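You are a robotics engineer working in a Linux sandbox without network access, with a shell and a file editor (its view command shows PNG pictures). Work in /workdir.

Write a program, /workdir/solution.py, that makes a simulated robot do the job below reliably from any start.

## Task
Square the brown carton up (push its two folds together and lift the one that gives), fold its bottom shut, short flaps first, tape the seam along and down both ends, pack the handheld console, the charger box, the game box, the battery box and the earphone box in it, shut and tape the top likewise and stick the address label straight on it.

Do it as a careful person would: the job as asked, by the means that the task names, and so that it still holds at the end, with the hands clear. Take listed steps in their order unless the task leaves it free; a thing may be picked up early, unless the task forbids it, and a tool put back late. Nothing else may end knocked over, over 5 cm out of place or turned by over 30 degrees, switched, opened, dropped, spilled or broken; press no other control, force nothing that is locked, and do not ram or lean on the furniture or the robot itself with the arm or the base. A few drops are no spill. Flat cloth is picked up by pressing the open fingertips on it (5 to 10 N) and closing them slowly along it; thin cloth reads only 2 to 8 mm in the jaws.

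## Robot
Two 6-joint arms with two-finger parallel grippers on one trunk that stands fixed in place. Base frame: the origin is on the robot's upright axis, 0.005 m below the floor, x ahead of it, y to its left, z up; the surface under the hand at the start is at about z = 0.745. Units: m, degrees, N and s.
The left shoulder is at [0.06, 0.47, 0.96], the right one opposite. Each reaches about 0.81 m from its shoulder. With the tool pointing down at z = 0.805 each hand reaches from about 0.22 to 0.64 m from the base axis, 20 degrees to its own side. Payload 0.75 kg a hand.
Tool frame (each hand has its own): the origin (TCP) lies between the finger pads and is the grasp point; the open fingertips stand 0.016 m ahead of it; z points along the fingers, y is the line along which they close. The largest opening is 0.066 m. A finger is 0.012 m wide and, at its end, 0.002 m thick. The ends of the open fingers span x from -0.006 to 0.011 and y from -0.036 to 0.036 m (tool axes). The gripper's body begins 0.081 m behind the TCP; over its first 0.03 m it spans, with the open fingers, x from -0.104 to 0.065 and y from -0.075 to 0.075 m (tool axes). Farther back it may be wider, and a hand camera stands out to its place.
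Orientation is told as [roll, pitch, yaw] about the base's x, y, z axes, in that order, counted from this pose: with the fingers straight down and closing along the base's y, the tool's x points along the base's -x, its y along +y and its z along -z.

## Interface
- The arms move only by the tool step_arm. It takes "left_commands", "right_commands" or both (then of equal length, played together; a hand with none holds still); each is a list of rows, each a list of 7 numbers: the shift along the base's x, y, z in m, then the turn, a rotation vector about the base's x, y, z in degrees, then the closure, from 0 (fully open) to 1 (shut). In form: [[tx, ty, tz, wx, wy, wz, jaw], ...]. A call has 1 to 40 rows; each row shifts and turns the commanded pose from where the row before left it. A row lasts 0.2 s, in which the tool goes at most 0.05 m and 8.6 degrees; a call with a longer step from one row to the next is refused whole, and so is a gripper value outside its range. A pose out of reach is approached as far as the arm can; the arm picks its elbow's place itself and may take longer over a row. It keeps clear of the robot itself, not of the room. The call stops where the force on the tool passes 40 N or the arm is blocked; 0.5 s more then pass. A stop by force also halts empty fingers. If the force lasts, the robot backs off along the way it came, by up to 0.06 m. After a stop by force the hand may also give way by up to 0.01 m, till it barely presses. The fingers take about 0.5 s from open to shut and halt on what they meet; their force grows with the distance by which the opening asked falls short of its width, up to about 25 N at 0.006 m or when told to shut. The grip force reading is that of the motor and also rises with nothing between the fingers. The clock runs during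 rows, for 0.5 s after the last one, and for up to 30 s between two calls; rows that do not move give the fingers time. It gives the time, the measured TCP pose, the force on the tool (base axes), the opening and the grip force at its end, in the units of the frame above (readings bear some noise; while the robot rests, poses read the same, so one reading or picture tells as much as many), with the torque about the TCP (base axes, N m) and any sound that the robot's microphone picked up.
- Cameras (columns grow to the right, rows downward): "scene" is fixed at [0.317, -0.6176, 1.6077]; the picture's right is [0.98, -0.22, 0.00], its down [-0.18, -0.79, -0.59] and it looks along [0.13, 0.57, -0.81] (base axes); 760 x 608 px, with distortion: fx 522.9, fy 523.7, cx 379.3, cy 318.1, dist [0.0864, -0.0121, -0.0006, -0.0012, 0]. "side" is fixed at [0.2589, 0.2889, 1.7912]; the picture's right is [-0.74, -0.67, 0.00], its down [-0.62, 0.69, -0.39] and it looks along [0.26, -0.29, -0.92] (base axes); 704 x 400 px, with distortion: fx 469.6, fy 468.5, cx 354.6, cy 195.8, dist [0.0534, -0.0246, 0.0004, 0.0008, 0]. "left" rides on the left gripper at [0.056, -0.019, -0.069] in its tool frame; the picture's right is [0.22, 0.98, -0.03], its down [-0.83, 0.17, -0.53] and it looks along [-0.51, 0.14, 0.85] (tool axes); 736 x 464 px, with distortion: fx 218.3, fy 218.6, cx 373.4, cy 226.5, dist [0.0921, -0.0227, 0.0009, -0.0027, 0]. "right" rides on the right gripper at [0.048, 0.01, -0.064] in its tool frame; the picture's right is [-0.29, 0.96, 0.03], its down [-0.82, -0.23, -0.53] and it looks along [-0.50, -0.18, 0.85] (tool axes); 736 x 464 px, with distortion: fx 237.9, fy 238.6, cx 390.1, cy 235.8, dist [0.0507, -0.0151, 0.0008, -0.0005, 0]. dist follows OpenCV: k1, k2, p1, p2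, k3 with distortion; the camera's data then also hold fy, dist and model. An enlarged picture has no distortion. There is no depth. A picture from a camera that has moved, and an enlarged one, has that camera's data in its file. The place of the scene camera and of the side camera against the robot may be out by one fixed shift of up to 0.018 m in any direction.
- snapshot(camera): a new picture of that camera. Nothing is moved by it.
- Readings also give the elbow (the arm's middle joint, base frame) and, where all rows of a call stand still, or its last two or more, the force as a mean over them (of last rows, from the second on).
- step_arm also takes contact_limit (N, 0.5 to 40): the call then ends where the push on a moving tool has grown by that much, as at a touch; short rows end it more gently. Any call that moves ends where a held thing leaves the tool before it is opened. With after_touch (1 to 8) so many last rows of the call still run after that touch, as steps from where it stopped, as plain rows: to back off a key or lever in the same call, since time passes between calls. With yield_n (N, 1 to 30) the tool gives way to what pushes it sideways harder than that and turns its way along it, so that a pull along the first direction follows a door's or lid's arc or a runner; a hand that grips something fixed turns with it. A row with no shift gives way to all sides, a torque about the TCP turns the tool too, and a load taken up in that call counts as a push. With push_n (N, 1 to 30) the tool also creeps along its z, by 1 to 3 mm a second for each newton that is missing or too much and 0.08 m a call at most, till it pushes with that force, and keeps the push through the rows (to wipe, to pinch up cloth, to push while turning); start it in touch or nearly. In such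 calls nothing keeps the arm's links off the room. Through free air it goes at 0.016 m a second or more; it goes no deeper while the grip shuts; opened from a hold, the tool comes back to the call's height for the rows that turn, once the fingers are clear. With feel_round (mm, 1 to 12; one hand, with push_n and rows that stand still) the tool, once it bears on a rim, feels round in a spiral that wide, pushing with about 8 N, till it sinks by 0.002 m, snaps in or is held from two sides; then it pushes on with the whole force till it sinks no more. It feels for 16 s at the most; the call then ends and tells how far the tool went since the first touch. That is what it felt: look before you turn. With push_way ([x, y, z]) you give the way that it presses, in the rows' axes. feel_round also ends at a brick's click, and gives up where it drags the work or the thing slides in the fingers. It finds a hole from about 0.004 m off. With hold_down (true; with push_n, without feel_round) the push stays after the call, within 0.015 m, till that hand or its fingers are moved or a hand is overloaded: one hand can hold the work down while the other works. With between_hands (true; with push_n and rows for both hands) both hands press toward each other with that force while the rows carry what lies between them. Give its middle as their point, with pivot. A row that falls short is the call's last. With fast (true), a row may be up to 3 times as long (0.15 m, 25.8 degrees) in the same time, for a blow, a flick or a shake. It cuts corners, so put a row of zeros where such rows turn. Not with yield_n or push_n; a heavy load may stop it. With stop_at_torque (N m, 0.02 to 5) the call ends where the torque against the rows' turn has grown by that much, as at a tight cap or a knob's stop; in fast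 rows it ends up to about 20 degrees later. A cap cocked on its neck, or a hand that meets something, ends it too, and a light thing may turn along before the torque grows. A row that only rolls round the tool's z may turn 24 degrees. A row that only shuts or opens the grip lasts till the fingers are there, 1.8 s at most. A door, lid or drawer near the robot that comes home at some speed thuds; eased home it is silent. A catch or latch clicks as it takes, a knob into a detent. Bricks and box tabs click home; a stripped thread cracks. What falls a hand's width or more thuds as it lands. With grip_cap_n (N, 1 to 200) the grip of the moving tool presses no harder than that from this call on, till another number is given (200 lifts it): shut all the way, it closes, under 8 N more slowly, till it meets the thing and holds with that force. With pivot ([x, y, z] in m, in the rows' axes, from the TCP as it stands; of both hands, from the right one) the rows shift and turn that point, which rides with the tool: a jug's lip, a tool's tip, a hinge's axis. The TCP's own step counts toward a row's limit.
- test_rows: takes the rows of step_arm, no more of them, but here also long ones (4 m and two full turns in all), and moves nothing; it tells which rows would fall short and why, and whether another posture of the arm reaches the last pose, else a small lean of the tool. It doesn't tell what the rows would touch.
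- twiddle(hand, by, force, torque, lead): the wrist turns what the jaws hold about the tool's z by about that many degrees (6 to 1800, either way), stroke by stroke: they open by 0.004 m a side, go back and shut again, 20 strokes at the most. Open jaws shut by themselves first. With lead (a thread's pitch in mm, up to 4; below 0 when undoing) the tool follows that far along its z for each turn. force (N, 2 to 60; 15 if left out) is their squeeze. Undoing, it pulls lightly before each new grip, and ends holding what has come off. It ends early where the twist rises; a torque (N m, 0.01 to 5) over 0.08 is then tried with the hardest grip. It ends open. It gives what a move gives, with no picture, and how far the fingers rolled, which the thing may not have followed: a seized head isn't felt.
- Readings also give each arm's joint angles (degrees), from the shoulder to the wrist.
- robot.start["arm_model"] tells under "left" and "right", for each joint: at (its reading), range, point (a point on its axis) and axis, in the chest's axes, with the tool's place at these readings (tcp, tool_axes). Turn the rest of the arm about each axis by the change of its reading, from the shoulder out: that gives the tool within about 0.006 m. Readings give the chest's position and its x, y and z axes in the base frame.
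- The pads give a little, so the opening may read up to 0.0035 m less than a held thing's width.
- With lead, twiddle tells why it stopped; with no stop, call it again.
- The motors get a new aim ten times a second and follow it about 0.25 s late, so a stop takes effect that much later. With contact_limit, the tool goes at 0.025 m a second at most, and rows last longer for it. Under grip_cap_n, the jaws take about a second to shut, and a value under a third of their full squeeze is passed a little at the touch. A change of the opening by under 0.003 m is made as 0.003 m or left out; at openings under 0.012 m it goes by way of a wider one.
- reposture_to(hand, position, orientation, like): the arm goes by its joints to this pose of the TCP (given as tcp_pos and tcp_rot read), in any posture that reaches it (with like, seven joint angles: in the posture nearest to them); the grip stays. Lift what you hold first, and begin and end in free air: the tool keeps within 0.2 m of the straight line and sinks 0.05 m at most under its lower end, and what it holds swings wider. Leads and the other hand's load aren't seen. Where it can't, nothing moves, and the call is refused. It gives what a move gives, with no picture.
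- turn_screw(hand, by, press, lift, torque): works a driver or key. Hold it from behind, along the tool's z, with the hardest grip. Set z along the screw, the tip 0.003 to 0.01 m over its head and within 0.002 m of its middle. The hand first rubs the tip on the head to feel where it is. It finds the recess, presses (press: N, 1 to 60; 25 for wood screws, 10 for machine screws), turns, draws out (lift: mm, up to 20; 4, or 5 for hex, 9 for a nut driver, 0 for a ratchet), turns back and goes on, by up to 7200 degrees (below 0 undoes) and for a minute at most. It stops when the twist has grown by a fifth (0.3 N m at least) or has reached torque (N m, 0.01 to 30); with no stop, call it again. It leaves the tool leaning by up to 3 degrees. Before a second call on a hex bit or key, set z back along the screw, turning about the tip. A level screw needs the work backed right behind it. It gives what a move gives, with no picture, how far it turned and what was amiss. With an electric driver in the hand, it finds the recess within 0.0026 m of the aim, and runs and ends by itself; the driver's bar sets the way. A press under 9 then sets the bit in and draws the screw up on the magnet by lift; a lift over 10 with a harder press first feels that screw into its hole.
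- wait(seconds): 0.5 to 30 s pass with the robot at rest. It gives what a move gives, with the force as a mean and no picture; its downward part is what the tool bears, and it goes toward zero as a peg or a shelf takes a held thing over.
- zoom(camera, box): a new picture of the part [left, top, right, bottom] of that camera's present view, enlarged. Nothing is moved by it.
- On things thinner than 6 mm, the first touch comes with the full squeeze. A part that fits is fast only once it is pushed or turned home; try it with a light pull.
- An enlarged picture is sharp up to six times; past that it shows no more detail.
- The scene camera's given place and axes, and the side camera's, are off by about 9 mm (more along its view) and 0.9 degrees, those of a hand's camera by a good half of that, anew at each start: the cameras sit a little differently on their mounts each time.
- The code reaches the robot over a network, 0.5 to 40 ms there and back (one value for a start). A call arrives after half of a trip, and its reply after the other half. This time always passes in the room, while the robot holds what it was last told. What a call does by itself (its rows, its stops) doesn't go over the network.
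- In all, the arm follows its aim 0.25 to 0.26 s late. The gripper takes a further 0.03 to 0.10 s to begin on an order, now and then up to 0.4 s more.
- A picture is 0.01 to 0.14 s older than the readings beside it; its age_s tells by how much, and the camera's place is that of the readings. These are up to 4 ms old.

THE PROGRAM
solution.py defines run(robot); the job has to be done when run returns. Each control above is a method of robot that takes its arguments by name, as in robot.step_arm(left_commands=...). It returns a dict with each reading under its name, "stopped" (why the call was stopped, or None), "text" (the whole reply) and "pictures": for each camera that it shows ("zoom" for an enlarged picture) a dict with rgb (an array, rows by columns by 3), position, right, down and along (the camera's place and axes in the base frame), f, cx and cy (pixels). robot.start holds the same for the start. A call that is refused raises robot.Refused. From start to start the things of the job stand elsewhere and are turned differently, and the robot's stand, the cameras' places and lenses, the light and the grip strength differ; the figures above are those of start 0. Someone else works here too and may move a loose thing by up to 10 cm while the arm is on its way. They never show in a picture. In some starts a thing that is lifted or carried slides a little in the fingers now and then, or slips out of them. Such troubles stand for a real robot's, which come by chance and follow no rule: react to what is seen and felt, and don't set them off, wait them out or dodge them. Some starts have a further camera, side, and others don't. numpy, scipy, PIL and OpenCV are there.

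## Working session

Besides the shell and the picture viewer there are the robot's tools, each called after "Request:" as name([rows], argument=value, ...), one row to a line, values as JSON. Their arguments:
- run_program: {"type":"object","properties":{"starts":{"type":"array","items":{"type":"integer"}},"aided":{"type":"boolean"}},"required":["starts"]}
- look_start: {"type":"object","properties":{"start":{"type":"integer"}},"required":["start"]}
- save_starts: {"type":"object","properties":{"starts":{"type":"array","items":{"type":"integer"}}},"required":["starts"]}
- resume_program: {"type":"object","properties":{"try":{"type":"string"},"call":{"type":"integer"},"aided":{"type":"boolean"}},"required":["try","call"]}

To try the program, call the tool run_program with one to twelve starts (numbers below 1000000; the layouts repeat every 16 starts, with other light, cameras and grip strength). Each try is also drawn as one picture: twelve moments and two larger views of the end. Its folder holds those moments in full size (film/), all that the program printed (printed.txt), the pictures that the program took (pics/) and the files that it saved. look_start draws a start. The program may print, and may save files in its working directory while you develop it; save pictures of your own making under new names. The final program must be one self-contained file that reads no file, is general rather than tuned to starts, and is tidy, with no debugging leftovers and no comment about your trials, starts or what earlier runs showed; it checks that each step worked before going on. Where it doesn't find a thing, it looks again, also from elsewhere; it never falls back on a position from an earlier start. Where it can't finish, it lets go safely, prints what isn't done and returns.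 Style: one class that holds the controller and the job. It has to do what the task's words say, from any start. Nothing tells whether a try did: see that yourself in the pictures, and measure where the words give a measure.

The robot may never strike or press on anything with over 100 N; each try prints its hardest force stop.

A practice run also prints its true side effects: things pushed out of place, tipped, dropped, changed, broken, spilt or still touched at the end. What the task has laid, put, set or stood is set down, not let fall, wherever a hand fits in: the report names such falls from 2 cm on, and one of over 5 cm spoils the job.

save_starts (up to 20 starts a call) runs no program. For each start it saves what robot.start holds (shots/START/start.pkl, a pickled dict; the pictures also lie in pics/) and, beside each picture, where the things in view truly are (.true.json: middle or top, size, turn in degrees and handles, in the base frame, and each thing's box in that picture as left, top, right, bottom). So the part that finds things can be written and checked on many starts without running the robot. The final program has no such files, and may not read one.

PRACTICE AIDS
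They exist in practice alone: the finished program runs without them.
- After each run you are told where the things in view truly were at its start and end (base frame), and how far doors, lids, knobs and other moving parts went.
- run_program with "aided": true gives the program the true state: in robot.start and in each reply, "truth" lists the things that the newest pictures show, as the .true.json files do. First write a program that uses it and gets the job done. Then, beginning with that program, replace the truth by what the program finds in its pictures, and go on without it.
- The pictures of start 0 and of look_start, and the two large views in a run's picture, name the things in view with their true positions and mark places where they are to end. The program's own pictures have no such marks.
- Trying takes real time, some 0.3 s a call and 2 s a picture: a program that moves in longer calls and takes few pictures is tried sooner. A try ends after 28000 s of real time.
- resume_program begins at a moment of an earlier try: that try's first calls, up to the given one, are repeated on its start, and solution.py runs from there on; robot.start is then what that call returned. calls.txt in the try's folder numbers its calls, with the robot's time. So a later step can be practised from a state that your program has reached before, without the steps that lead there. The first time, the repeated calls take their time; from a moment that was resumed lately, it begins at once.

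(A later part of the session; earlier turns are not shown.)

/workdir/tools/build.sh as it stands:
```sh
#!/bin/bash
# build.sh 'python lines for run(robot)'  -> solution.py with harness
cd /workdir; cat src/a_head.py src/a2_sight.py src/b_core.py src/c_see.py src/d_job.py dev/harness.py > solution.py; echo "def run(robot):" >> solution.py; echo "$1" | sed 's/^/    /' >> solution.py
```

```bash
cd /workdir && cat dev/harness.py; cat tools/pic.py; grep -n "def together" -A32 src/b_core.py
```

```text
# ======================= development harness (not part of the final program)
import sys, pickle, time, builtins, traceback, os
np.set_printoptions(precision=3, suppress=True, linewidth=220)
_LOG = open('log.txt', 'w')
def print(*a, **k): builtins.print(*a, **k, file=_LOG, flush=True)
def r(v, k=1, n=0): return np.round(np.asarray(v, float) * k, n).astype(int if n == 0 else float).tolist()
SHORTN = lambda n: n[13:].replace(' bottom flap', 'B').replace(' top flap', 'T').replace(' wall', 'W')

class Dev(Job):
    verbose = False
    def __init__(s, robot, resume=None):
        if resume:
            s.dragged = []; s.top_folds = 0; s.__dict__.update(pickle.load(open('/workdir/runs/%s.pkl' % resume, 'rb'))); s.robot = robot; s.now = robot.start; s.T = {}; s.__dict__.setdefault('gun_home', s.gun[:3].copy()); s.items, s.packed = ({n: (v if len(v) == 8 else np.r_[v[:5], 0, 0, np.r_[v, 0][5]]) for n, v in d.items()} for d in (s.items, s.packed))
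        else:
            s.n = 0; s.T = {}; s.ever = {}; s.stage = 'start'; s.nl = 0; s.note(robot.start); Job.__init__(s, robot)
    def save(s, tag):
        pickle.dump({k: v for k, v in s.__dict__.items() if k not in ('robot', 'now', 'verbose', 'chunk', 'deep')}, open(tag + '.pkl', 'wb'))
        print('== %s call %d t %.0f cpu %.0f' % (tag, s.n, s.now['time'], time.process_time()))
    def note(s, reply):
        for t in reply.get('truth') or []: s.T[t['name']] = s.ever[t['name']] = t
    def call(s, control, **kw):
        if control in ('step_arm',): s.T = {}
        k = len(s.sounds); reply = Job.call(s, control, **kw); s.n += 1; s.note(reply)
        extra = [l for l in reply['text'].split('\n') if not l.startswith(('time', 'left_', 'right_', 'chest', 'left joints', 'right joints', 'stops so', 'heard'))]
        if extra and control in ('step_arm', 'wait') and not DRY: reply.get('stopped') or print('  !!', s.n, extra)
        if set(s.sounds[k:]) - {'rip', 'snap'}: print('  heard', s.n, s.sounds[k:])
        if s.verbose and control == 'step_arm': s.show([h for h in HANDS if h + '_commands' in kw])
        return reply
    chunk = 0; deep = False
    def play(s, paths, *a, **k):
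        if not s.chunk or DRY: return Job.play(s, paths, *a, **k)
        for i in range(0, max(map(len, paths.values())), s.chunk):
            Job.play(s, {h: p[i:i + s.chunk] or p[-1:] for h, p in paths.items()}, *a, **k)
    def show(s, hands=HANDS):
        o = []
        for h in hands:
            a, g = s.pose(h), forward(h, s.goal[h])
            o += [h[0], r(a.place, 1e3), 'err', r(a.place - g.place, 1e3), 'F', r(s.force(h)), 'w%.1f/%d' % (1e3 * s.width(h), s.now[h + '_finger_force']), 'q3', r(s.goal[h][2])]
            if s.deep and h == 'right':
                c = s.command[h]; o += ['\n      q', r(s.joints(h)), 'cmd-q', r(inverse(h, c[0] + TIP * c[1][:, 2], c[1]) + s.offset[h] - s.joints(h), 1, 1), 'tau', r(jacobian(a) @ np.r_[s.now[h + '_wrist_force'], s.now[h + '_moment']], -1, 1), 'own', r(own_weight(a)[1:5], -1, 1)]
        print('  ', s.n, *o, s.state())
    def state(s):
        o = ' '.join(sorted('%s=%d' % (SHORTN(n), t['now']) for n, t in s.T.items() if 'now' in t and abs(t['now']) > .9))
        c = s.T.get('brown carton')
        return o + (' C%s %d/%d' % (r(c['centre'], 1e3), c['yaw'], c['tilt']) if c else '')
    def adjust(s, shots):
        c = Job.adjust(s, shots); print('adjust', *c.values())
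        pickle.dump([(c, dict(p, rgb=cv2.imencode('.png', p['rgb'])[1]), g) for c, p, g in shots], open('shots.pkl', 'wb')); return c
    def look(s, at, half, *a, **k):
        if DRY: return []
        s.looking = True; views = Job.look(s, at, half, *a, **k); s.looking = False; s.keep(views, at=at, half=half); return views
    looking = False
    def eye_view(s, hand):
        if DRY: return s.view(*s.first['scene'])
        v = Job.eye_view(s, hand)
        if not s.looking: s.keep([v])
        return v
    def keep(s, views, **k):
        s.nl += 1
        if DRY: return
        state = {n: getattr(s, n) for n in ('table', 'sleeve', 'carton', 'rim', 'gun', 'held', 'label', 'subject') if hasattr(s, n)}
        pickle.dump(dict(k, views=[tuple(v._replace(rgb=cv2.imencode('.png', v.rgb)[1])) for v in views], truth=dict(s.T), ever=dict(s.ever), q={h: s.joints(h) for h in HANDS},
                         width={h: s.width(h) for h in HANDS}, stage=s.stage, state=state), open('look_%03d_%s.pkl' % (s.nl, s.stage), 'wb'))
    def peek(s, at=None, half=.2, cameras=('scene',)):
        for c in cameras: s.shoot(c, *(() if c in HANDS else (s.on_table(s.carton, s.rim)[0] if at is None else at, half)))
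    # ---- truth
    def true_sleeve(s):
        c = s.T.get('brown carton'); w = [180 - t['now'] if 'back' in n else t['now'] for n, t in s.T.items() if n.endswith(' wall')]
        if not w: return None
        if c: return np.array([*c['centre'][:2], c['yaw'], w[0]])
        for n, k in (('left', -.11), ('right', .11), ('back', 0)):
            t = s.T.get('brown carton %s wall' % n)
            if t:
                yaw = wrap(heading(t['axis']), 180) - 90; u = level(yaw)[0]
                return np.array([*(t['centre'] - u * (k + (.15 if n == 'back' else .075) * np.cos(np.radians(w[0]))))[:2], yaw, w[0]])
    def true_carton(s):
        part = 'bottom' if s.rim > .14 else 'top'; F = {n: s.T.get('brown carton %s %s flap' % (n, part)) for n in ('left', 'right', 'back', 'front')}
        out = s.carton.copy(); g = s.on_table(out)[0]; ys = {0: [], 90: []}; cs = []
        for n, t in F.items():
            if t: k = 90 * (n in ('left', 'right')); ys[k].append(out[2] + wrap(heading(t['axis']) - k - out[2], 180))
        if not (ys[0] or ys[90]): return None
        out[2] = np.mean(ys[0] or ys[90]); out[3] = np.mean(ys[90] or ys[0]) - out[2]; e, l = level(out[2])[0], level(out[2] + out[3])[1]
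        for n, t in F.items():
            if t:
                short = n in ('left', 'right'); w = e if short else l; sg = np.sign((t['pivot'] - g) @ w)
                cs.append(t['pivot'] - sg * w * (LONG if short else SHORT) / 2); out[(4 + (sg > 0)) if short else (6 + (sg < 0))] = t['now']
        out[:2] = np.mean(cs, 0)[:2]; return out

_fit = fit; SCORES = []
def fit(views, shape, guess, spread):
    if DRY: return np.array(guess, float), 1
    o = _fit(views, shape, guess, spread); SCORES.append(round(float(o[1]), 2)); return o
_tc = tape_contrast; CONTRAST = []
def tape_contrast(*a):
    CONTRAST.append(_tc(*a)); return CONTRAST[-1]
def scores():
    o = SCORES[:]; SCORES.clear(); return o

class Aided(Dev):
    """truth is used for the log only (and for dry runs)"""
    def survey(s):
        if not DRY: Job.survey(s)
    def spot(s, n, dy=0):
        t = s.T.get(n) or DRY and s.ever.get(n); return np.array([*t['centre'][:2], t['yaw'] + dy, t['centre'][2]]) if t else None
    def tell(s, what, got, true, k):
        print('  %s %s' % (what, r(got, k)), '' if true is None else 'err %s' % r(got - true, k), scores(), '#%d' % s.nl)
    def find(s, what, *a, **k):
        s.subject = what; return Job.find(s, what, *a, **k)
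    def find_things(s):
        if DRY:
            s.label = s.spot('address label', 90); a, b = level(s.label[2]); s.gun = s.label + np.r_[.059 * a + .118 * b, 0]
            if s.true_sleeve() is not None: s.sleeve = s.true_sleeve()
        Job.find_things(s)
        if DRY: s.wall = np.array([.6, .64 + .006 * s.label[2], s.label[2], 0]); s.boards = [s.label + np.r_[.065 * a + .058 * b, 0] - [0, 0, 90, 0]] + [s.spot(n) for n in s.ever if n == 'black job board']
        t = s.ever.get('address label'); print('  wall', r(s.wall, K4), 'boards', r(s.boards, K4), 'table', r(s.table, 1e3, 1), t and r(t['centre'][2] - .083, 1e3, 1))
    def roomiest(s):
        o = Job.roomiest(s); print('  room', r(o, K4[:3])); return o
    def withdraw(s):
        print('  MISHAP', s.n, sys.exc_info()[1]); s.show(); s.peek(at=(s.pose('left').place + s.pose('right').place) / 2, half=.3, cameras=s.fixed); Job.withdraw(s)
    def see_label_at(s, *a):
        s.subject = 'hanging'; o = Job.see_label_at(s, *a); o = np.zeros(3) if DRY else o; t = s.spot('address label', 90)
        print('  hanging', None if o is None else r(o, K4[:3], 1), None if t is None else r(t[:3] - s.label_spot(), K4[:3]), scores(), '#%d' % s.nl); return o
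    def clasp(s, hand, what, width, *a):
        if DRY: s.expect = width
        Job.clasp(s, hand, what, width, *a); print('  clasp', what, r([width, s.width(hand)], 1e3, 1))
    def release(s, hand):
        Job.release(s, hand); s.expect = 0
    def see_rest(s):
        if DRY:
            next(s.looks(s.on_table(ABREAST, .09)[0], .2, BOTH_EYES)); s.upright = not s.upright; s.rim = LOW if s.taped[TALL] else TALL; s.carton = np.r_[ABREAST, np.zeros(5)]; return
        s.subject = 'rest'; Job.see_rest(s); s.tell(*(('stands', s.carton, s.true_carton(), K8) if s.upright else ('lies', s.sleeve, s.true_sleeve(), K8[:4])))
    def see_tape(s):
        CONTRAST.clear(); Job.see_tape(s); print('  tape', s.taped[s.rim], *[''.join('%x' % min(15, int(c * 10)) if c == c else '.' for c in cs) for cs in CONTRAST], '#%d' % s.nl)
        if DRY: s.taped[s.rim] = True
    def together(s, pairs, **k):
        if s.stage == 'short2' and getattr(s, 'limit', None) and len(pairs) in (14, 7):
            h, i = s.limit; i = i if len(pairs) == 14 else 2
            pairs = [[pairs[(min if len(pairs) == 14 else max)(n, i) if m == h else n][m] for m in (0, 1)] for n in range(len(pairs))]
        Job.together(s, pairs, **k)
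    def see_overhang(s, name):
        s.subject = 'inhand'; o = Job.see_overhang(s, name); print('  overhang', name, scores(), r(o, 1e3, 1)); return o
    def stow(s, name):
        Job.stow(s, name)
        if DRY: s.packed[name] = s.items[name]
    def see_packing(s):
        old = dict(s.packed)
        if DRY: s.keepitems, s.items = s.items, {}
        Job.see_packing(s); m, e, l = s.on_table(s.carton)
        print('  inside', *['%s%s/%d' % (n[:3], r(np.array([e, l, Z]) @ (s.ever[n]['centre'] - m), 1e3), s.ever[n]['tilt']) for n in s.packed if n not in old and n in s.ever])
    def see_sleeve(s, *a, **k):
        Job.see_sleeve(s, *a, **k); s.tell('sleeve t%.1f' % (1e3 * s.table), s.sleeve, s.true_sleeve(), K8[:4])
    def see_carton(s, *a, **k):
        Job.see_carton(s, *a, **k); s.tell('carton', s.carton, None if DRY else s.true_carton(), K8)
    def see_gun(s, *a, **k):
        Job.see_gun(s, *a, **k); s.tell('gun', s.gun, s.spot('red tape gun'), K4)
    def see_label(s, *a, **k):
        Job.see_label(s, *a, **k); s.tell('label', s.label, s.spot('address label', 90), K4)
    def item_error(s, n, it):
        t = s.spot(n); return None if t is None else r([*(it[:2] - t[:2]), wrap(it[2] - t[2], 90 if 'ear' in n else 180), s.table + it[4] + size_of(n, it)[2] / 2 - t[3]], K4)
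    def see_items(s, *a):
        s.subject = 'items'
        if DRY:
            old = s.__dict__.get('keepitems', {}); T = lambda n, t: np.array([*t['centre'][:2], t['yaw'], t['size'][0] / ITEMS[n][0][0], .008, 0, 0, 0])
            for t in SWEEPS[0]: s.fly(s.vantage('left', np.array([.2 + .3 * t[0], .21 + .5 * t[1], 1.13]), np.r_[t, .76]))
            s.items = {n: old.get(n, T(n, s.ever[n])) for n in ITEMS if n not in s.packed}; return
        Job.see_items(s, *a); print('  items', *['%s%s%s' % (n[:3], '*' * int(it[7]) + ('~%d,%d' % tuple(it[5:7]) if it[5] else ''), s.item_error(n, it)) for n, it in s.items.items()], scores(), '#%d' % s.nl)
    def fit_item(s, views, name, spot, spread, *a):
        o = Job.fit_item(s, views, name, spot, spread, *a)
        if spread[2] < 30: print('  item', name, r(o[0], [1e3, 1e3, 1, 100, 1e3, 1, 1, 1]), s.item_error(name, o[0]), scores())
        return o
    def drag(s, name, spot):
        print('  drag', name, s.items[name][:3], spot); Job.drag(s, name, spot); s.items[name][:3] = spot
    def true_held(s):
        g = s.T.get('red tape gun')
        if not g or DRY: return None
        p, R = s.pose('right')[:2]; G = (g['centre'] - p) @ R; H = (g['handles'][0] - p) @ R; A = s.held[1]
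        return G, Rotation.align_vectors([H - G], [A @ [-.094, -.0172, 0]])[0].as_matrix() @ A
    def see_gun_in_hand(s):
        s.subject = 'held'; old = s.held; Job.see_gun_in_hand(s); D = lambda t, u: t and (r((t[0] - u[0]) @ u[1], 1e3), r(turn_of(t[1] @ u[1].T) @ u[1], 1, 1))
        print('  held', D(s.held, old), 'true-seen', D(s.true_held(), s.held), scores())
    def state(s):
        o = Dev.state(s)
        if 'label' in s.stage: t = s.T.get('address label'); return t and '%s %s %s %s' % (t['centre'], t['yaw'], t['tilt'], t['foot_top_z'])
        if s.load['right'] > 3 and s.true_held():
            G, A = s.true_held(); p, R = s.pose('right')[:2]; c = s.true_carton(); m, e, l = s.on_table(s.carton if c is None else c, s.rim)
            o = 'roller %s slip %s box %s' % (r(np.array([e, l, Z]) @ (p + R @ (G + A @ ROLLER) - m), 1e3), r(turn_of(A @ s.held[1].T) @ s.held[1]), None if c is None else r(c * [1e3, 1e3, 1, 1, 1, 1, 1, 1]))
        return o

def drive(s, stages, first=None, last=None, verbose=()):
    names = [n for n, _ in stages]
    try:
        for n, f in stages[names.index(first) if first else 0: names.index(last) + 1 if last else None]:
            s.stage = n; s.verbose = n in verbose and not DRY; s.save(n); f()
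        s.save('end')
    except Exception: print('\n'.join(l[:200] for l in traceback.format_exc().split('\n')[3:] if l[:3] != '   ')); s.show()

def chain(s):
    return list(zip('survey table open square stand short1 slide1 long1 tape1 flip splay items pack short2 slide3 long2 tape2 label tidy'.split(), [f for _, f in s.steps()]))
K4 = np.array([1e3, 1e3, 1, 1e3]); K8 = np.array([1e3, 1e3, 1, 1, 1, 1, 1, 1])
DRY = bool(os.environ.get('DRY')); QUICK = False
"""pic.py RUN CALL [n] : names of the n pictures taken from that call on"""
import sys,glob
run,call,n=sys.argv[1],int(sys.argv[2]),int((sys.argv[3:]or[1])[0])
calls=[int(l.split()[0]) for l in open(f'/workdir/runs/{run}/calls.txt') if l.split()[-1] in('snapshot','zoom')]
fs=sorted(glob.glob(f'/workdir/runs/{run}/pics/*.png'),key=lambda f:int(f.split('/')[-1].split('_')[0]))[-len(calls):]
print(*[f for c,f in zip(calls,fs) if c>=call][:n])
147:    def together(self, pairs, **pace):
148-        """Takes both hands through a list of (left aim, right aim)."""
149-        self.move(*map(list, zip(*pairs)), **pace)
150-
151-    def shifted(self, hand, by, jaw=None):
152-        """The aim that lies so far from the present one, without any push."""
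153-        return Aim(forward(hand, self.goal[hand]).place + by, None, jaw, 0)
154-
155-    def grip(self, hand, jaw, seconds=0.8):
156-        self.move(**{hand: [Aim(jaw=jaw)] * round(seconds / 0.2)})
157-
158-    def clasp(self, hand, what, width, slack, squeeze=200):
159-        """Shuts the hand on a thing that should be about so wide."""
160-        self.squeeze = squeeze
161-        self.grip(hand, 1, 1.2)
162-        if abs(self.width(hand) - width) > slack:
163-            raise RuntimeError(f"the {hand} hand has missed {what}")
164-        self.load[hand] = 1
165-
166-    def release(self, hand):
167-        self.load[hand], self.squeeze = 0, 200
168-        self.grip(hand, max(0.0, 1 - (self.width(hand) + 0.011) / 0.066))
169-
170-    def withdraw(self):
171-        """Sets down what each hand holds and lifts it clear of the work, as far as it can get."""
172-        for hand in HANDS:
173-            with suppress(RuntimeError):
174-                while self.load[hand] and self.width(hand) > 0.001 and self.force(hand)[2] < 6 and self.pose(hand).place[2] > self.table + 0.012:
175-                    self.move(**{hand: self.shifted(hand, -0.008 * Z)})
176-            with suppress(RuntimeError):
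177-                self.release(hand)
178-            for _ in range(4):
179-                place, inward = self.pose(hand).place, np.interp(self.goal[hand][2], (35, 55), (0.045, 0.01))
```

```bash
cd /workdir && for r in 5 6 7; do grep -n wait runs/140_start96000$r/calls.txt | tail -4 | tr '\n' ' '; echo; done; sed -n 1,146p src/b_core.py
```

```text
271:271 501.0 s wait 288:288 543.5 s wait 305:305 585.5 s wait 322:322 628.1 s wait 
239:239 455.2 s wait 256:256 498.1 s wait 273:273 541.6 s wait 290:290 584.8 s wait 
262:262 486.8 s wait 279:279 529.3 s wait 296:296 572.0 s wait 313:313 614.1 s wait 

class Job:
    """The controller of both arms, their eyes, and the steps of the job."""

    def __init__(self, robot):
        self.robot = robot
        self.now = robot.start
        self.sounds = []
        self.first = {camera: (camera, picture, self.reading(camera) if camera in HANDS else None)
                      for camera, picture in robot.start["pictures"].items()}
        self.fixed = [camera for camera in self.first if camera not in HANDS]
        self.offset = {hand: np.zeros(6) for hand in HANDS}  # true minus read joint angles
        self.mount = {camera: np.zeros(6) for camera in (*HANDS, *self.fixed)}  # true minus given seat (mm, degrees)
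        self.jaw = {hand: 0.0 for hand in HANDS}
        self.load = {hand: 0.0 for hand in HANDS}
        self.squeeze = 200
        self.goal, self.command, self.push, self.way = {}, {}, {}, {}
        for hand in HANDS:
            self.take_over(hand)
        self.table, self.wall, self.boards = None, None, []
        self.items, self.packed, self.dragged, self.top_folds = {}, {}, [], 0
        self.carton, self.upright, self.rim, self.taped = None, False, TALL, {TALL: False, LOW: False}
        self.gun_home, self.held, self.label_miss = None, None, None
        # The middles of the parts of the table that are searched first.
        self.sleeve, self.gun, self.label = np.array([[0.45, 0.12, -92, 2], [0.45, -0.27, 0, 0.78], [0.38, -0.39, 0, 0.825]])

    # ------------------------------------------------------------------ arms

    def call(self, control, **arguments):
        reply = getattr(self.robot, control)(**arguments)
        if "left_tcp_pos" in reply:
            self.now = reply
        for line in reply["text"].splitlines():
            if line.startswith("heard:"):
                self.sounds += line[6:].replace(",", " ").split()
        return reply

    def reading(self, hand):
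        """The hand's place and axes as the motors tell them."""
        axes = Rotation.from_euler("xyz", self.now[hand + "_tcp_rot"], degrees=True).as_matrix() @ DOWN
        return self.now[hand + "_tcp_pos"] + TIP * axes[:, 2], axes

    def joints(self, hand):
        return inverse(hand, *self.reading(hand)) + self.offset[hand]

    def pose(self, hand):
        return forward(hand, self.joints(hand))

    def width(self, hand):
        return self.now[hand + "_width"]

    def force(self, hand):
        """The force on the hand, without its load and the joints' friction."""
        arm = self.pose(hand)
        friction = DRAG + [0, 0.085 * abs(own_weight(arm)[1]), 0, 0, 0, 0]
        phantom = np.linalg.lstsq(jacobian(arm), self.way[hand] * friction, rcond=None)[0][:3]
        return self.now[hand + "_wrist_force"] + phantom + self.load[hand] * Z

    def lead(self, hand, q):
        """The TCP command under which the arm stands at q, given its load, push and way of motion."""
        arm = forward(hand, q)
        torque, weight = jacobian(arm)[:, :3] @ (self.push[hand] + self.load[hand] * Z), own_weight(arm)
        stiction = STICTION + [0, 0.07 * abs(weight[1] - torque[1]), 0, 0, 0, 0]
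        arm = forward(hand, q - self.offset[hand] - SAG * weight + stiction * self.way[hand] + GIVE * torque)
        return arm.place - TIP * arm.axes[:, 2], arm.axes

    def take_over(self, hand):
        """Starts afresh from where the arm has come to rest under its weight."""
        self.goal[hand] = self.joints(hand)
        self.push[hand] = np.zeros(3)
        self.way[hand] = np.clip(SAG * own_weight(self.pose(hand)) / STICTION, -1, 1)
        self.command[hand] = self.lead(hand, self.goal[hand])

    def trim(self, hand, share=0.6):
        """Corrects the book-kept command by where the arm stands in free air."""
        (place, axes), (seen_place, seen_axes) = self.command[hand], self.lead(hand, self.joints(hand))
        self.command[hand] = place + share * (seen_place - place), turn(share * turn_of(seen_axes @ axes.T)) @ axes

    def play(self, paths):
        """Runs lists of (joint angles, jaw, push), one for each hand that moves, side by side."""
        for hand, path in paths.items():
            postures = np.array([self.goal[hand]] + [step[0] for step in path])
            if min(map(leeway, postures)) < min(0, leeway(postures[0]) - 1) or np.abs(np.diff(postures, axis=0)).max() > 40:
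                raise RuntimeError(f"the {hand} hand cannot get to {forward(hand, postures[-1]).place.round(2)}")
        rows = {hand: [] for hand in paths}
        for i in range(max(map(len, paths.values()))):
            steps = {}
            for hand, path in paths.items():
                q, self.jaw[hand], self.push[hand] = path[min(i, len(path) - 1)]
                self.way[hand] = np.clip(self.way[hand] + (q - self.goal[hand]) / 0.08, -1, 1)
                self.goal[hand] = q
                (old_place, old_axes), (place, axes) = self.command[hand], self.lead(hand, q)
                steps[hand], self.command[hand] = np.r_[place - old_place, turn_of(axes @ old_axes.T)], (place, axes)
            parts = 1 + int(max(max(np.linalg.norm(s[:3]) / 0.0499, np.linalg.norm(s[3:]) / 8.55) for s in steps.values()))
            for hand in paths:
                rows[hand] += [[*(steps[hand] / parts).tolist(), float(self.jaw[hand])]] * parts
        for i in range(0, max(map(len, rows.values())), 40):
            reply = self.call("step_arm", grip_cap_n=self.squeeze, **{hand + "_commands": rows[hand][i:i + 40] for hand in rows})
            stopped = reply["stopped"] or "".join(line for line in reply["text"].splitlines() if "out of reach" in line)
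            if stopped:
                for hand in HANDS if "force" in stopped else paths:
                    self.take_over(hand)
                raise RuntimeError(f"the arms were stopped: {stopped}")

    def path(self, hand, aims, shares, wristwise=False):
        """Postures along straight lines through the aims; shares tells for each leg how far along it each one lies."""
        q, jaw, push, path = self.goal[hand], self.jaw[hand], self.push[hand], []
        for aim, leg in zip(aims, shares):
            start = forward(hand, q)
            place, axes = (old if new is None else new for old, new in zip(start[:2], aim))
            end, end_push = inverse(hand, place, axes), push if aim.push is None else aim.push * np.ones(3)
            jaw, swing = jaw if aim.jaw is None else aim.jaw, turn_of(axes @ start.axes.T)
            for share in leg:
                at = start.place + share * (place - start.place)
                between = q + share * (end - q) if wristwise else inverse(hand, at, turn(share * swing) @ start.axes)
                for _ in range(5 * wristwise):
                    arm = forward(hand, between)
                    slope = jacobian(arm)[:3, :3]
                    between[:3] += np.degrees(np.linalg.solve(slope @ slope.T + 1e-4 * np.eye(3), slope @ (at - arm.place)))
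                    between[2] = max(between[2], min(q[2], end[2], 50))
                path.append((between, jaw, push + share * (end_push - push)))
            q, push = end, end_push
        return path

    def move(self, left=None, right=None, speed=0.1, spin=30, wristwise=False):
        """Takes the hands through their aims, leg by leg together, at so many m and degrees a second at most.

        Wristwise, the wrist's joints turn evenly; otherwise the tool does."""
        aims = {hand: aim if isinstance(aim, list) else [aim] for hand, aim in zip(HANDS, (left, right)) if aim is not None}
        seconds = np.zeros(max(map(len, aims.values())))
        for hand in aims:
            ends = [(self.goal[hand], None, self.push[hand])] + self.path(hand, aims[hand], [[1]] * len(seconds))
            for i, ((q, _, push), (end, _, end_push)) in enumerate(zip(ends, ends[1:])):
                a, b = forward(hand, q), forward(hand, end)
                swing = max(np.linalg.norm(turn_of(b.axes @ a.axes.T)), np.abs(end - q).max() * (1 if wristwise else 0.6))
                seconds[i] = max(seconds[i], np.linalg.norm(b.place - a.place) / speed, swing / spin, np.linalg.norm(end_push - push) / 20)
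        shares = [np.linspace(0, 1, 2 + int(time / 0.201))[1:] for time in seconds]
        self.play({hand: self.path(hand, aims[hand], shares, wristwise) for hand in aims})

    def fly(self, left=None, right=None, speed=0.2, spin=38):
        """A move through free air, which ends at rest and corrects the command by what is read there."""
        aims = {hand: (aim if isinstance(aim, list) else [aim]) + [Aim()] for hand, aim in zip(HANDS, (left, right)) if aim is not None}
        self.move(**aims, speed=speed, spin=spin, wristwise=True)
        for hand in aims:
            self.trim(hand)
```

```bash
cd /workdir && tools/build.sh "s=Aided(robot); drive(s,chain(s),None,'flip',[]); s.stage='splay'; s.bring_to(ABREAST,1.4); s.save('ready'); s.splay_long_flaps(); print(r(s.true_carton(),K8)); s.see_carton(long=range(-60,60,22))" && sed -n 572,612p src/d_job.py; grep -n "def bring_to" -A28 src/d_job.py
```

```text
        self.fly(right=[self.at_label(spot, 0.14, 20, 0.06), self.at_label(spot + [0, -0.15, 0], 0.22, 45, 0.06)])
        for jaw, first in ((0.2, 0.048), (0.7, -0.048)):
            for along in np.linspace(first, -first, 7):
                self.move([self.shifted("left", 0.012 * Z), Aim(middle + along * e + 0.012 * Z, jaw=jaw), Aim(middle + along * e), Aim(push=-8 * Z)], speed=0.06)
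        self.move(self.shifted("left", 0.06 * Z))
        self.see_carton()
        miss = self.see_label_at(self.rim + 0.003, 0)
        if miss is None or abs(miss[2]) > 6:
            raise RuntimeError("the label does not lie straight on the carton")

    # ------------------------------------------------------------------ the whole job

    def steps(self):
        """The names of the job's steps, each with what does it."""
        def until(*arguments):
            return partial(self.achieve, *arguments)

        def shutting(end):
            yield f"fold the {end}'s short flaps", until(self.fold_short_flaps, self.see_short_flaps, lambda: all(np.sort(self.carton[4:6]) > (60, 78)), "a short flap stays up")
            yield f"turn the {end}'s seam toward the gun", lambda: self.bring_to(self.aslant())
            yield f"fold the {end}'s long flaps", until(self.fold_long_flaps, see_long, lambda: min(self.carton[6:]) > 25, "a long flap stays up")
            yield f"tape the {end}", until(self.tape, self.see_tape, lambda: self.taped[self.rim], "the tape has gaps", 5)

        see_long = partial(self.see_carton, long=range(-60, 60, 22))
        yield "survey the room", self.survey
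        yield "find the things", self.find_things
        yield "open the carton", until(self.open_sleeve, self.see_sleeve, lambda: self.sleeve[3] > 20, "the carton stays flat")
        yield "square it up", until(self.square_sleeve, self.see_sleeve, lambda: self.sleeve[3] > 78, "the walls spring back")
        yield "stand it up", until(self.stand_up, self.see_rest, lambda: self.upright, "the carton does not stand")
        yield from shutting("bottom")
        yield "turn it over", until(lambda: self.lay_down() if self.upright else self.stand_up(), self.see_rest, lambda: self.upright and self.rim == LOW, "the carton does not turn", 6)
        yield "spread the top flaps", until(self.splay_long_flaps, see_long, lambda: max(self.carton[6:]) < -45, "a long flap stays up")
        yield "find the items", self.see_items
        yield "pack them", until(self.pack_next, self.see_packing, lambda: len(self.packed) == len(ITEMS), "an item does not go in", 18)
        yield from shutting("top")
        yield "stick the label on", self.stick_label
        yield "put the gun back", lambda: self.bring_gun_to(self.gun_home)

    def run(self):
        names, steps = zip(*self.steps())
        for done, step in enumerate(steps):
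199:    def bring_to(self, spot, slack=1.0):
200-        def there():
201-            return np.all(np.abs(self.carton[:3] - spot) / slack < (0.011, 0.011, 3.5))
202-
203-        self.achieve(partial(self.slide_to, spot), self.see_carton, there, "the carton does not slide into place")
204-
205-    def aslant(self):
206-        """The spot for taping: clear of the gun's board and of the robot's bench, and so near that the right shoulder can lift the gun at both ends."""
207-        for y in np.arange(0.414, 0.5, 0.003):
208-            reach = np.array([np.sqrt(max(0.3 ** 2, 0.535 ** 2 - y ** 2)), y])
209-            spot = np.r_[SHOULDER["right"][:2] + reach, heading(reach) - 90]
210-            if outside(self.boards[0], BOARD, outline(spot, (LONG, SHORT))).min() > 0.02:
211-                break
212-        return spot
213-
214-    def fold_long_flaps(self):
215-        """Folds both long flaps at once and holds them down till their creases have set.
216-
217-        A short flap that an item has kept from setting would jam them. Then the left one goes first, while the right hand pins that flap."""
218-        self.bring_to(self.aslant(), 1.4)
219-        middle, e, across = self.on_table(self.carton, self.rim + 0.002)
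220-
221-        def spread(angle, off=0.0):
222-            return [Aim(middle + along * e - (SHORT / 2 + off) * way + FLAP * lean(Z, way, angle) - 0.022 * lean(Z, way, max(angle, 17 - tilt) + 13),
223-                        facing(way, tilt), 0) for way, along, tilt in ((-across, -0.062, 58), (across, -0.015, 27))]
224-
225-        first = max(min(self.carton[6:]), -65) - 5
226-        left, right = ([aim._replace(place=aim.place + 0.035 * Z), aim] for aim in spread(first, 0.02))
227-        strokes = [spread(angle) for angle in np.linspace(first, 90, 16)] + [[Aim(push=-10 * Z)] * 2]
```

Request:
run_program(starts=[960005,960006,960007], aided=true)

```text
start 960005: the program ran to its end; ended at 453 s after 245 calls; force stops 0; side effects: none; picture: runs/141_start960005/film.png
truly, at the start (base frame, m): brown carton middle [0.47, 0.054, 0.746], turned -92.0 degrees; handheld console middle [0.485, 0.475, 0.762], turned 163.0 degrees; brown carton inside top [0.425, 0.055, 0.823], turned -92.0 degrees; charger box middle [0.451, 0.376, 0.769], turned 103.0 degrees; game box middle [0.564, 0.378, 0.761], turned 110.0 degrees; battery box middle [0.482, 0.258, 0.762], turned -174.0 degrees; earphone box middle [0.587, 0.277, 0.765], turned -155.0 degrees; address label middle [0.418, -0.393, 0.828], turned -88.0 degrees; brown carton back bottom flap middle [0.377, -0.093, 0.755], turned to 0.0 degrees (shut 90.0, open 0.0); brown carton front bottom flap middle [0.381, 0.057, 0.746], turned to 0.0 degrees (shut 90.0, open 0.0); brown carton left bottom flap middle [0.386, 0.092, 0.753], turned to 0.0 degrees (shut 90.0, open 0.0); brown carton right bottom flap middle [0.379, -0.128, 0.749], turned to -0.0 degrees (shut 90.0, open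 0.0); black job board middle [0.542, 0.367, 0.748], turned -172.0 degrees; brown carton back wall middle [0.465, -0.096, 0.755], turned to 178.0 degrees (shut 90.0, open 0.0); brown carton left wall middle [0.471, 0.089, 0.753], turned to 2.0 degrees (shut 90.0, open 0.0); brown carton right wall middle [0.464, -0.131, 0.749], turned to 2.0 degrees (shut 90.0, open 0.0)
truly, at the end (base frame, m): brown carton middle [0.516, 0.062, 0.797], turned -90.0 degrees; handheld console middle [0.485, 0.475, 0.762], turned 163.0 degrees; brown carton inside top [0.439, 0.062, 0.752], turned -90.0 degrees; charger box middle [0.451, 0.376, 0.769], turned 103.0 degrees; game box middle [0.564, 0.378, 0.761], turned 110.0 degrees; battery box middle [0.482, 0.258, 0.762], turned -174.0 degrees; earphone box middle [0.587, 0.277, 0.765], turned -155.0 degrees; address label middle [0.418, -0.393, 0.828], turned -88.0 degrees; brown carton left top flap middle [0.44, 0.174, 0.882], turned to 0.0 degrees (shut 90.0, open 0.0); brown carton right top flap middle [0.439, -0.05, 0.882], turned to 0.1 degrees (shut 90.0, open 0.0); brown carton back top flap middle [0.329, 0.062, 0.866], turned to -60.7 degrees (shut 90.0, open 0.0); brown carton left wall middle [0.44, 0.174, 0.797], turned to 89.5 degrees (shut 90.0, open 0.0); brown carton back wall middle [0.362, 0.062, 0.797], turned to 90.5 degrees (shut 90.0, open 0.0); brown carton right wall middle [0.439, -0.05, 0.797], turned to 89.5 degrees (shut 90.0, open 0.0); brown carton front top flap middle [0.551, 0.062, 0.864], turned to -64.8 degrees (shut 90.0, open 0.0); brown carton left bottom flap middle [0.44, 0.136, 0.75], turned to 89.9 degrees (shut 90.0, open 0.0)
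truly, parts that move: brown carton back bottom flap turns from 90 (shut) to 0 (open) degrees: 0 at the start, -2.3 to 90.3 on the way, 90.2 at the end; brown carton front bottom flap turns from 90 (shut) to 0 (open) degrees: 0 at the start, -1.5 to 90.3 on the way, 90.2 at the end; brown carton left bottom flap turns from 90 (shut) to 0 (open) degrees: 0 at the start, 0 to 141.8 on the way, 89.9 at the end; brown carton right bottom flap turns from 90 (shut) to 0 (open) degrees: -0 at the start, -0 to 140.8 on the way, 90 at the end; brown carton back wall turns from 90 (shut) to 0 (open) degrees: 178 at the start, 45 to 178 on the way, 90.5 at the end; brown carton left wall turns from 90 (shut) to 0 (open) degrees: 2 at the start, 2 to 89.6 on the way, 89.5 at the end; brown carton right wall turns from 90 (shut) to 0 (open) degrees: 2 at the start, 2 to 135 on the way, 89.5 at the end; brown carton back top flap turns from 90 (shut) to 0 (open) degrees: 0 at the start, -103 to 1.7 on the way, -60.7 at the end

start 960006: the program ran to its end; ended at 460 s after 245 calls; force stops 0; side effects: none; picture: runs/141_start960006/film.png
truly, at the start (base frame, m): brown carton middle [0.469, 0.156, 0.74], turned -95.0 degrees; handheld console middle [0.311, 0.454, 0.756], turned 94.0 degrees; brown carton inside top [0.425, 0.16, 0.817], turned -95.0 degrees; charger box middle [0.391, 0.411, 0.763], turned -95.0 degrees; game box middle [0.378, 0.539, 0.755], turned -41.0 degrees; battery box middle [0.486, 0.427, 0.756], turned 58.0 degrees; earphone box middle [0.504, 0.542, 0.759], turned -32.0 degrees; address label middle [0.461, -0.352, 0.821], turned -83.0 degrees; brown carton back bottom flap middle [0.368, 0.015, 0.749], turned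 to 0.0 degrees (shut 90.0, open 0.0); brown carton right bottom flap middle [0.368, -0.021, 0.743], turned to -0.0 degrees (shut 90.0, open 0.0); brown carton back wall middle [0.456, 0.007, 0.749], turned to 178.0 degrees (shut 90.0, open 0.0); brown carton right wall middle [0.453, -0.028, 0.743], turned to 2.0 degrees (shut 90.0, open 0.0); black job board middle [0.413, 0.492, 0.742], turned -84.0 degrees; brown carton front bottom flap middle [0.381, 0.164, 0.74], turned to 0.0 degrees (shut 90.0, open 0.0); brown carton left bottom flap middle [0.388, 0.199, 0.746], turned to 0.0 degrees (shut 90.0, open 0.0); brown carton back top flap middle [0.545, -0.001, 0.749], turned to 0.0 degrees (shut 90.0, open 0.0)
truly, at the end (base frame, m): brown carton middle [0.562, 0.053, 0.791], turned -92.0 degrees; handheld console middle [0.311, 0.454, 0.756], turned 94.0 degrees; brown carton inside top [0.485, 0.057, 0.746], turned -92.0 degrees; charger box middle [0.391, 0.411, 0.763], turned -95.0 degrees; game box middle [0.378, 0.539, 0.755], turned -41.0 degrees; battery box middle [0.486, 0.427, 0.756], turned 58.0 degrees; earphone box middle [0.504, 0.542, 0.759], turned -32.0 degrees; address label middle [0.461, -0.352, 0.821], turned -83.0 degrees; brown carton left top flap middle [0.489, 0.168, 0.876], turned to 0.0 degrees (shut 90.0, open 0.0); brown carton back top flap middle [0.39, 0.059, 0.875], turned to -28.4 degrees (shut 90.0, open 0.0); brown carton right top flap middle [0.48, -0.056, 0.876], turned to 0.1 degrees (shut 90.0, open 0.0); brown carton left wall middle [0.489, 0.168, 0.791], turned to 89.3 degrees (shut 90.0, open 0.0); brown carton back wall middle [0.408, 0.058, 0.791], turned to 90.7 degrees (shut 90.0, open 0.0); brown carton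 right wall middle [0.48, -0.056, 0.791], turned to 89.3 degrees (shut 90.0, open 0.0); brown carton front top flap middle [0.562, 0.053, 0.879], turned to 0.1 degrees (shut 90.0, open 0.0); red tape gun middle [0.504, -0.223, 0.775], turned 7.0 degrees
truly, parts that move: brown carton back bottom flap turns from 90 (shut) to 0 (open) degrees: 0 at the start, -2.7 to 90.3 on the way, 90.3 at the end; brown carton right bottom flap turns from 90 (shut) to 0 (open) degrees: -0 at the start, -0 to 140.5 on the way, 90 at the end; brown carton back wall turns from 90 (shut) to 0 (open) degrees: 178 at the start, 45 to 178 on the way, 90.7 at the end; brown carton right wall turns from 90 (shut) to 0 (open) degrees: 2 at the start, 2 to 135 on the way, 89.3 at the end; brown carton front bottom flap turns from 90 (shut) to 0 (open) degrees: 0 at the start, -1.5 to 90.3 on the way, 90.2 at the end; brown carton left bottom flap turns from 90 (shut) to 0 (open) degrees: 0 at the start, 0 to 141.3 on the way, 89.9 at the end; brown carton back top flap turns from 90 (shut) to 0 (open) degrees: 0 at the start, -28.4 to 1.4 on the way, -28.4 at the end; brown carton left wall turns from 90 (shut) to 0 (open) degrees: 2 at the start, 2 to 89.9 on the way, 89.3 at the end

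start 960007: the program ran to its end; ended at 484 s after 268 calls; force stops 0; side effects: none; picture: runs/141_start960007/film.png
truly, at the start (base frame, m): brown carton middle [0.51, 0.07, 0.742], turned -101.0 degrees; handheld console middle [0.452, 0.36, 0.757], turned -81.0 degrees; brown carton inside top [0.466, 0.079, 0.818], turned -101.0 degrees; charger box middle [0.537, 0.267, 0.765], turned -8.0 degrees; game box middle [0.545, 0.402, 0.757], turned -137.0 degrees; battery box middle [0.629, 0.257, 0.758], turned 106.0 degrees; earphone box middle [0.669, 0.34, 0.761], turned 43.0 degrees; address label middle [0.345, -0.392, 0.823], turned -92.0 degrees; brown carton back bottom flap middle [0.393, -0.059, 0.751], turned to 0.0 degrees (shut 90.0, open 0.0); brown carton back wall middle [0.48, -0.077, 0.751], turned to 178.0 degrees (shut 90.0, open 0.0); brown carton front bottom flap middle [0.423, 0.088, 0.742], turned to 0.0 degrees (shut 90.0, open 0.0); brown carton left bottom flap middle [0.433, 0.122, 0.748], turned to 0.0 degrees (shut 90.0, open 0.0); brown carton left wall middle [0.517, 0.105, 0.748], turned to 2.0 degrees (shut 90.0, open 0.0); brown carton back top flap middle [0.567, -0.094, 0.751], turned to 0.0 degrees (shut 90.0, open 0.0); red tape gun middle [0.408, -0.276, 0.777], turned -2.0 degrees; brown carton front top flap middle [0.597, 0.053, 0.742], turned to 0.0 degrees (shut 90.0, open 0.0)
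truly, at the end (base frame, m): brown carton middle [0.504, 0.052, 0.792], turned -92.0 degrees; handheld console middle [0.452, 0.36, 0.757], turned -81.0 degrees; brown carton inside top [0.427, 0.054, 0.748], turned -92.0 degrees; charger box middle [0.537, 0.267, 0.765], turned -8.0 degrees; game box middle [0.545, 0.402, 0.757], turned -137.0 degrees; battery box middle [0.629, 0.257, 0.758], turned 106.0 degrees; earphone box middle [0.669, 0.34, 0.761], turned 43.0 degrees; address label middle [0.345, -0.392, 0.823], turned -92.0 degrees; brown carton left top flap middle [0.431, 0.166, 0.877], turned to 0.0 degrees (shut 90.0, open 0.0); brown carton right top flap middle [0.424, -0.058, 0.877], turned to -0.0 degrees (shut 90.0, open 0.0); brown carton back top flap middle [0.316, 0.057, 0.86], turned to -63.3 degrees (shut 90.0, open 0.0); brown carton left wall middle [0.431, 0.166, 0.792], turned to 89.6 degrees (shut 90.0, open 0.0); brown carton right wall middle [0.424, -0.058, 0.792], turned to 89.6 degrees (shut 90.0, open 0.0); brown carton back wall middle [0.35, 0.056, 0.792], turned to 90.4 degrees (shut 90.0, open 0.0); red tape gun middle [0.428, -0.273, 0.777], turned -3.0 degrees; brown carton front top flap middle [0.538, 0.051, 0.859], turned to -64.5 degrees (shut 90.0, open 0.0)
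truly, parts that move: brown carton back bottom flap turns from 90 (shut) to 0 (open) degrees: 0 at the start, -2.6 to 90.3 on the way, 90.2 at the end; brown carton back wall turns from 90 (shut) to 0 (open) degrees: 178 at the start, 45 to 178 on the way, 90.4 at the end; brown carton front bottom flap turns from 90 (shut) to 0 (open) degrees: 0 at the start, -1.5 to 90.3 on the way, 90.2 at the end; brown carton left bottom flap turns from 90 (shut) to 0 (open) degrees: 0 at the start, 0 to 141.1 on the way, 89.9 at the end; brown carton left wall turns from 90 (shut) to 0 (open) degrees: 2 at the start, 2 to 89.7 on the way, 89.6 at the end; brown carton back top flap turns from 90 (shut) to 0 (open) degrees: 0 at the start, -107.1 to 1.3 on the way, -63.3 at the end; brown carton front top flap turns from 90 (shut) to 0 (open) degrees: 0 at the start, -109.6 to 1.9 on the way, -64.5 at the end; brown carton right bottom flap turns from 90 (shut) to 0 (open) degrees: -0 at the start, -0 to 140.8 on the way, 90 at the end
```

```bash
cd /workdir && for r in 5 6 7; do grep adjust runs/141_start96000$r/log.txt | cut -c1-330; tail -7 runs/141_start96000$r/log.txt | cut -c1-200; done; tail -14 runs/141_start960006/calls.txt; sed -n 1,120p src/a_head.py
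```

```text
adjust 3446 3378 525 658
  lies [470, 50, -91, 92] err [-1, -7, -1, 2] [0.21, 0.08] #24
  clasp the flap [4.0, 2.3]
  stands [425, 60, -90, 1, 0, 1, -3, 2] err [-1, -2, -1, 0, 0, 1, -2, 1] [0.12, 0.2] #25
== end call 236 t 427 cpu 45
== ready call 236 t 427 cpu 45
[439, 62, -90, 0, 0, 0, -65, -61]
  carton [439, 60, -91, 0, 0, 2, -67, -59] err [-1, -2, -1, 0, 0, 2, -2, 2] [0.27, 0.26, 0.23, 0.23, 0.24, 0.24, 0.23, 0.27, 0.23, 0.23, 0.23, 0.22, 0.23] #26
adjust 3456 837 490 508
  lies [467, 52, -90, 91] err [1, -4, 1, 1] [0.26, 0.1] #24
  clasp the flap [4.0, 2.4]
  stands [424, 55, -89, 0, 2, 1, -1, 5] err [2, -1, 0, -1, 2, 1, 0, 4] [0.09, 0.23] #25
== end call 236 t 433 cpu 46
== ready call 236 t 433 cpu 46
[485, 56, -92, 1, 0, 0, 0, -28]
  carton [489, 54, -92, 0, 1, 3, 2, -27] err [4, -1, 0, 0, 1, 3, 2, 1] [0.18, 0.19, 0.19, 0.18, 0.21, 0.19, 0.19, 0.21, 0.23, 0.24, 0.21, 0.21, 0.2] #26
adjust 2268 1166 411 564
  lies [468, 55, -89, 89] err [7, 0, 1, 0] [0.26, 0.13] #27
  clasp the flap [4.0, 2.4]
  stands [421, 56, -90, 1, -1, 3, -1, 4] err [6, 0, 0, 0, -1, 3, 0, 3] [0.14, 0.25] #28
== end call 259 t 457 cpu 46
== ready call 259 t 457 cpu 46
[427, 54, -92, 1, 0, 0, -64, -63]
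  carton [435, 53, -92, 0, -1, 1, -62, -62] err [8, -1, 0, 0, -1, 1, 2, 1] [0.27, 0.28, 0.26, 0.26, 0.26, 0.27, 0.26, 0.27, 0.25, 0.23, 0.23, 0.23, 0.23] #29
232 433.2 s step_arm
233 433.2 s snapshot
234 433.3 s snapshot
235 433.3 s zoom
236 433.4 s zoom
237 439.7 s step_arm
238 443.3 s step_arm
239 451.8 s wait
240 454.1 s step_arm
241 459.6 s step_arm
242 459.6 s snapshot
243 459.7 s snapshot
244 459.7 s zoom
245 459.8 s zoom
"""Erects, packs, tapes and labels a carton with two soft-jointed arms.

Places are in the base frame (m) and angles in degrees. A hand's place is the
point midway between its fingertips.
"""
from collections import namedtuple
from contextlib import suppress
from functools import partial

import cv2
import numpy as np
from scipy import sparse
from scipy.optimize import least_squares
from scipy.sparse.csgraph import connected_components
from scipy.spatial.transform import Rotation

X, Y, Z = np.eye(3)
HANDS = ("left", "right")
SIDE = {"left": 1, "right": -1}

# The arms: links, joint ranges, and how the soft joints trail their command.
SHOULDER = {hand: np.array([0.06, 0.47 * SIDE[hand], 0.96]) for hand in HANDS}
UPPER_ARM, FOREARM, HAND, TIP = np.array([0.0595, 0, 0.3]), 0.3, 0.2157, 0.016
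MIRROR = {"left": np.array([-1, 1, 1, -1, 1, -1]), "right": np.ones(6)}
LOWEST = np.array([-170, -100, 22, -172, 10, -173])
HIGHEST = np.array([170, 68, 172, 172, 123, 173])
GIVE = np.array([0.35, 0.216, 0.25, 0.65, 0.4, 3.0])  # degrees per N m
SAG = np.array([0, 0.21, 0.11, 0.48, 0.25, 0])  # degrees per N m of the arm's own weight
STICTION = np.array([0.15, 0.6, 0.42, 0.16, 0.22, 0.2])  # degrees
DRAG = np.array([0.15, 0.8, 1.05, 0.04, 0.17, 0.01])  # N m of friction in the force reading
PLAY = np.array([1.5, 0.3, 0.3, 3, 3, 3])  # degrees by which a joint may be off its reading
DOWN = np.diag([-1.0, 1, -1])
HULL = np.array([(x, side * y, -back) for side in (-1, 1)  # the corners of the open hand, in the tool's axes
                 for x, y, back in ((0, 0.036, 0), (0.02, 0.062, 0.07), (0.02, 0.076, 0.09), (0.065, 0.02, 0.09), (-0.113, 0.025, 0.11))])
BENCH = [(0.205, 0.835), (0.168, 0.92)]  # the robot's bench and the arms' feet on it: no part of a hand may be both nearer and lower

# Postures (right arm; mirrored for the left) from which the hand cameras see the leaflet and the table.
SURVEY = [(75, -10, 110, -45, 65, 40), (60, 5, 135, -115, 40, 105), (80, 10, 135, -80, 85, 20), (40, 20, 100, -80, 40, -40),
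          (80, -5, 120, -85, 60, -130), (0, -25, 140, 45, 25, -150), (-15, 0, 110, 70, 60, -110), (-10, 15, 60, 30, 95, -125),
          (20, 25, 95, 95, 30, -60), (-15, -30, 130, 65, 95, -5), (20, 20, 80, 70, 45, 75), (-5, -25, 135, 105, 45, 125)]

# The carton: its walls and flaps, and the spot (x, y, heading of the seam) where both hands reach it best.
LONG, SHORT, DEEP, FLAP = 0.224, 0.153, 0.101, 0.075
TALL, LOW = 0.175, 0.104  # the height of its rim when it stands on open flaps, and on shut ones
ABREAST = (0.425, 0.055, -90)

# The tape gun in its own axes: toward the roller, toward the roll's side, and up as it lies.
ROLLER, ROLL, GRIP = np.array([0.1415, -0.0505, 0]), np.array([0.037, 0.009, 0]), np.array([-0.036, -0.017, -0.014])
GUN_WEIGHT = 4.5  # N

BOARD, LABEL = (0.24, 0.34), (0.114, 0.076)

# What is packed: usual size, hue, and berth (along and across the seam, and how the hand leans there). Those that share a berth are stacked.
ITEMS = {"handheld console": ((0.121, 0.053, 0.0195), 180, (-0.069, 0, -24)), "charger box": ((0.065, 0.048, 0.034), 220, (0.006, -0.034, 0)),
         "game box": ((0.07, 0.052, 0.018), 3, (0.069, 0.028, 24)), "battery box": ((0.06, 0.04, 0.02), 47, (0, 0.036, 0)),
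         "earphone box": ((0.052, 0.052, 0.026), 130, (0, 0.036, 0))}
SCREEN = (0.485, 0.79, 1)  # the console's screen, as shares of its size
FACES = [[0, 1, 2], [0, 2, 1], [1, 2, 0], [0, 1, 2]]  # the order of an item's sizes: face up, on its side, on its end, face down

# Fitting shapes to pictures: the contrast of a faint edge, and for each round the blur (mm), the step (mm) and the tries kept.
FAINT, BLURS = 0.2, (7, 3, 1)
ROUNDS = [(7, 8, 40), (7, 6, 30), (7, 5, 30), (3, 4, 20), (3, 3, 12), (3, 3, 8), (3, 2, 6), (1, 2, 4), (1, 1, 2), (1, 1, 1), (1, 0.5, 1), (1, 0.5, 1)]

# Where the hands look from at the carton, and at the gun and the label; and the places at which the left one looks for items.
BOTH_EYES, LEFT_EYE, RIGHT_EYE = {"left": (0.3, 0.28, 1.13), "right": (0.3, -0.22, 1.13)}, {"left": (0.36, 0.42, 1.13)}, {"right": (0.29, -0.31, 1.1)}
SWEEPS = [((0.52, 0.32), (0.52, 0.5)), ((0.36, 0.5), (0.34, 0.2), (0.6, 0.16)), ((0.68, 0.4), (0.3, 0), (0.6, -0.08))]

Aim = namedtuple("Aim", "place axes jaw push", defaults=(None,) * 4)
Arm = namedtuple("Arm", "place axes elbow wrist points hinges")
View = namedtuple("View", "camera place axes focal centre lens rgb")


def unit(v):
    return np.asarray(v, float) / np.linalg.norm(v, axis=-1, keepdims=True)


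def lean(a, b, degrees):
    """The direction a, leaned toward the perpendicular direction b."""
    angle = np.radians(degrees)[..., None]
    return np.cos(angle) * a + np.sin(angle) * b


def turn(vector):
    """The matrix of a rotation vector in degrees."""
    return Rotation.from_rotvec(np.radians(vector)).as_matrix()


def turn_of(matrix):
    return np.degrees(Rotation.from_matrix(matrix).as_rotvec())


def heading(v):
    return np.degrees(np.arctan2(v[1], v[0]))


def wrap(degrees, period=360):
    return (degrees + period / 2) % period - period / 2


def tool(along, closing):
    """Tool axes with the fingers along one direction and closing along another."""
    z = unit(along)
    y = unit(closing - z * np.dot(closing, z))
    return np.column_stack([np.cross(y, z), y, z])


def level(yaw):
    """The level directions along a heading and to the left of it."""
    return lean(X, Y, yaw), lean(Y, -X, yaw)


def facing(way, tilt, roll=0):
    """Tool axes that point down and, by the tilt, along a level way, with the fingers spread across it."""
    return turn(roll * way) @ tool(lean(-Z, way, tilt), np.cross(Z, way))


def outside(spot, size, points):
    """How far points lie outside a level rectangle at a spot."""
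    local = (np.asarray(points)[..., :2] - spot[:2]) @ np.transpose(level(spot[2]))[:2]
    return (np.abs(local) - np.divide(size[:2], 2)).max(-1)
```

```bash
cd /workdir && sed -i "s#136_start720005/splay#141_start960006/ready#" tmp/splay_probe.txt && tools/build.sh "$(cat tmp/splay_probe.txt)"
```

```text
(no output)
```

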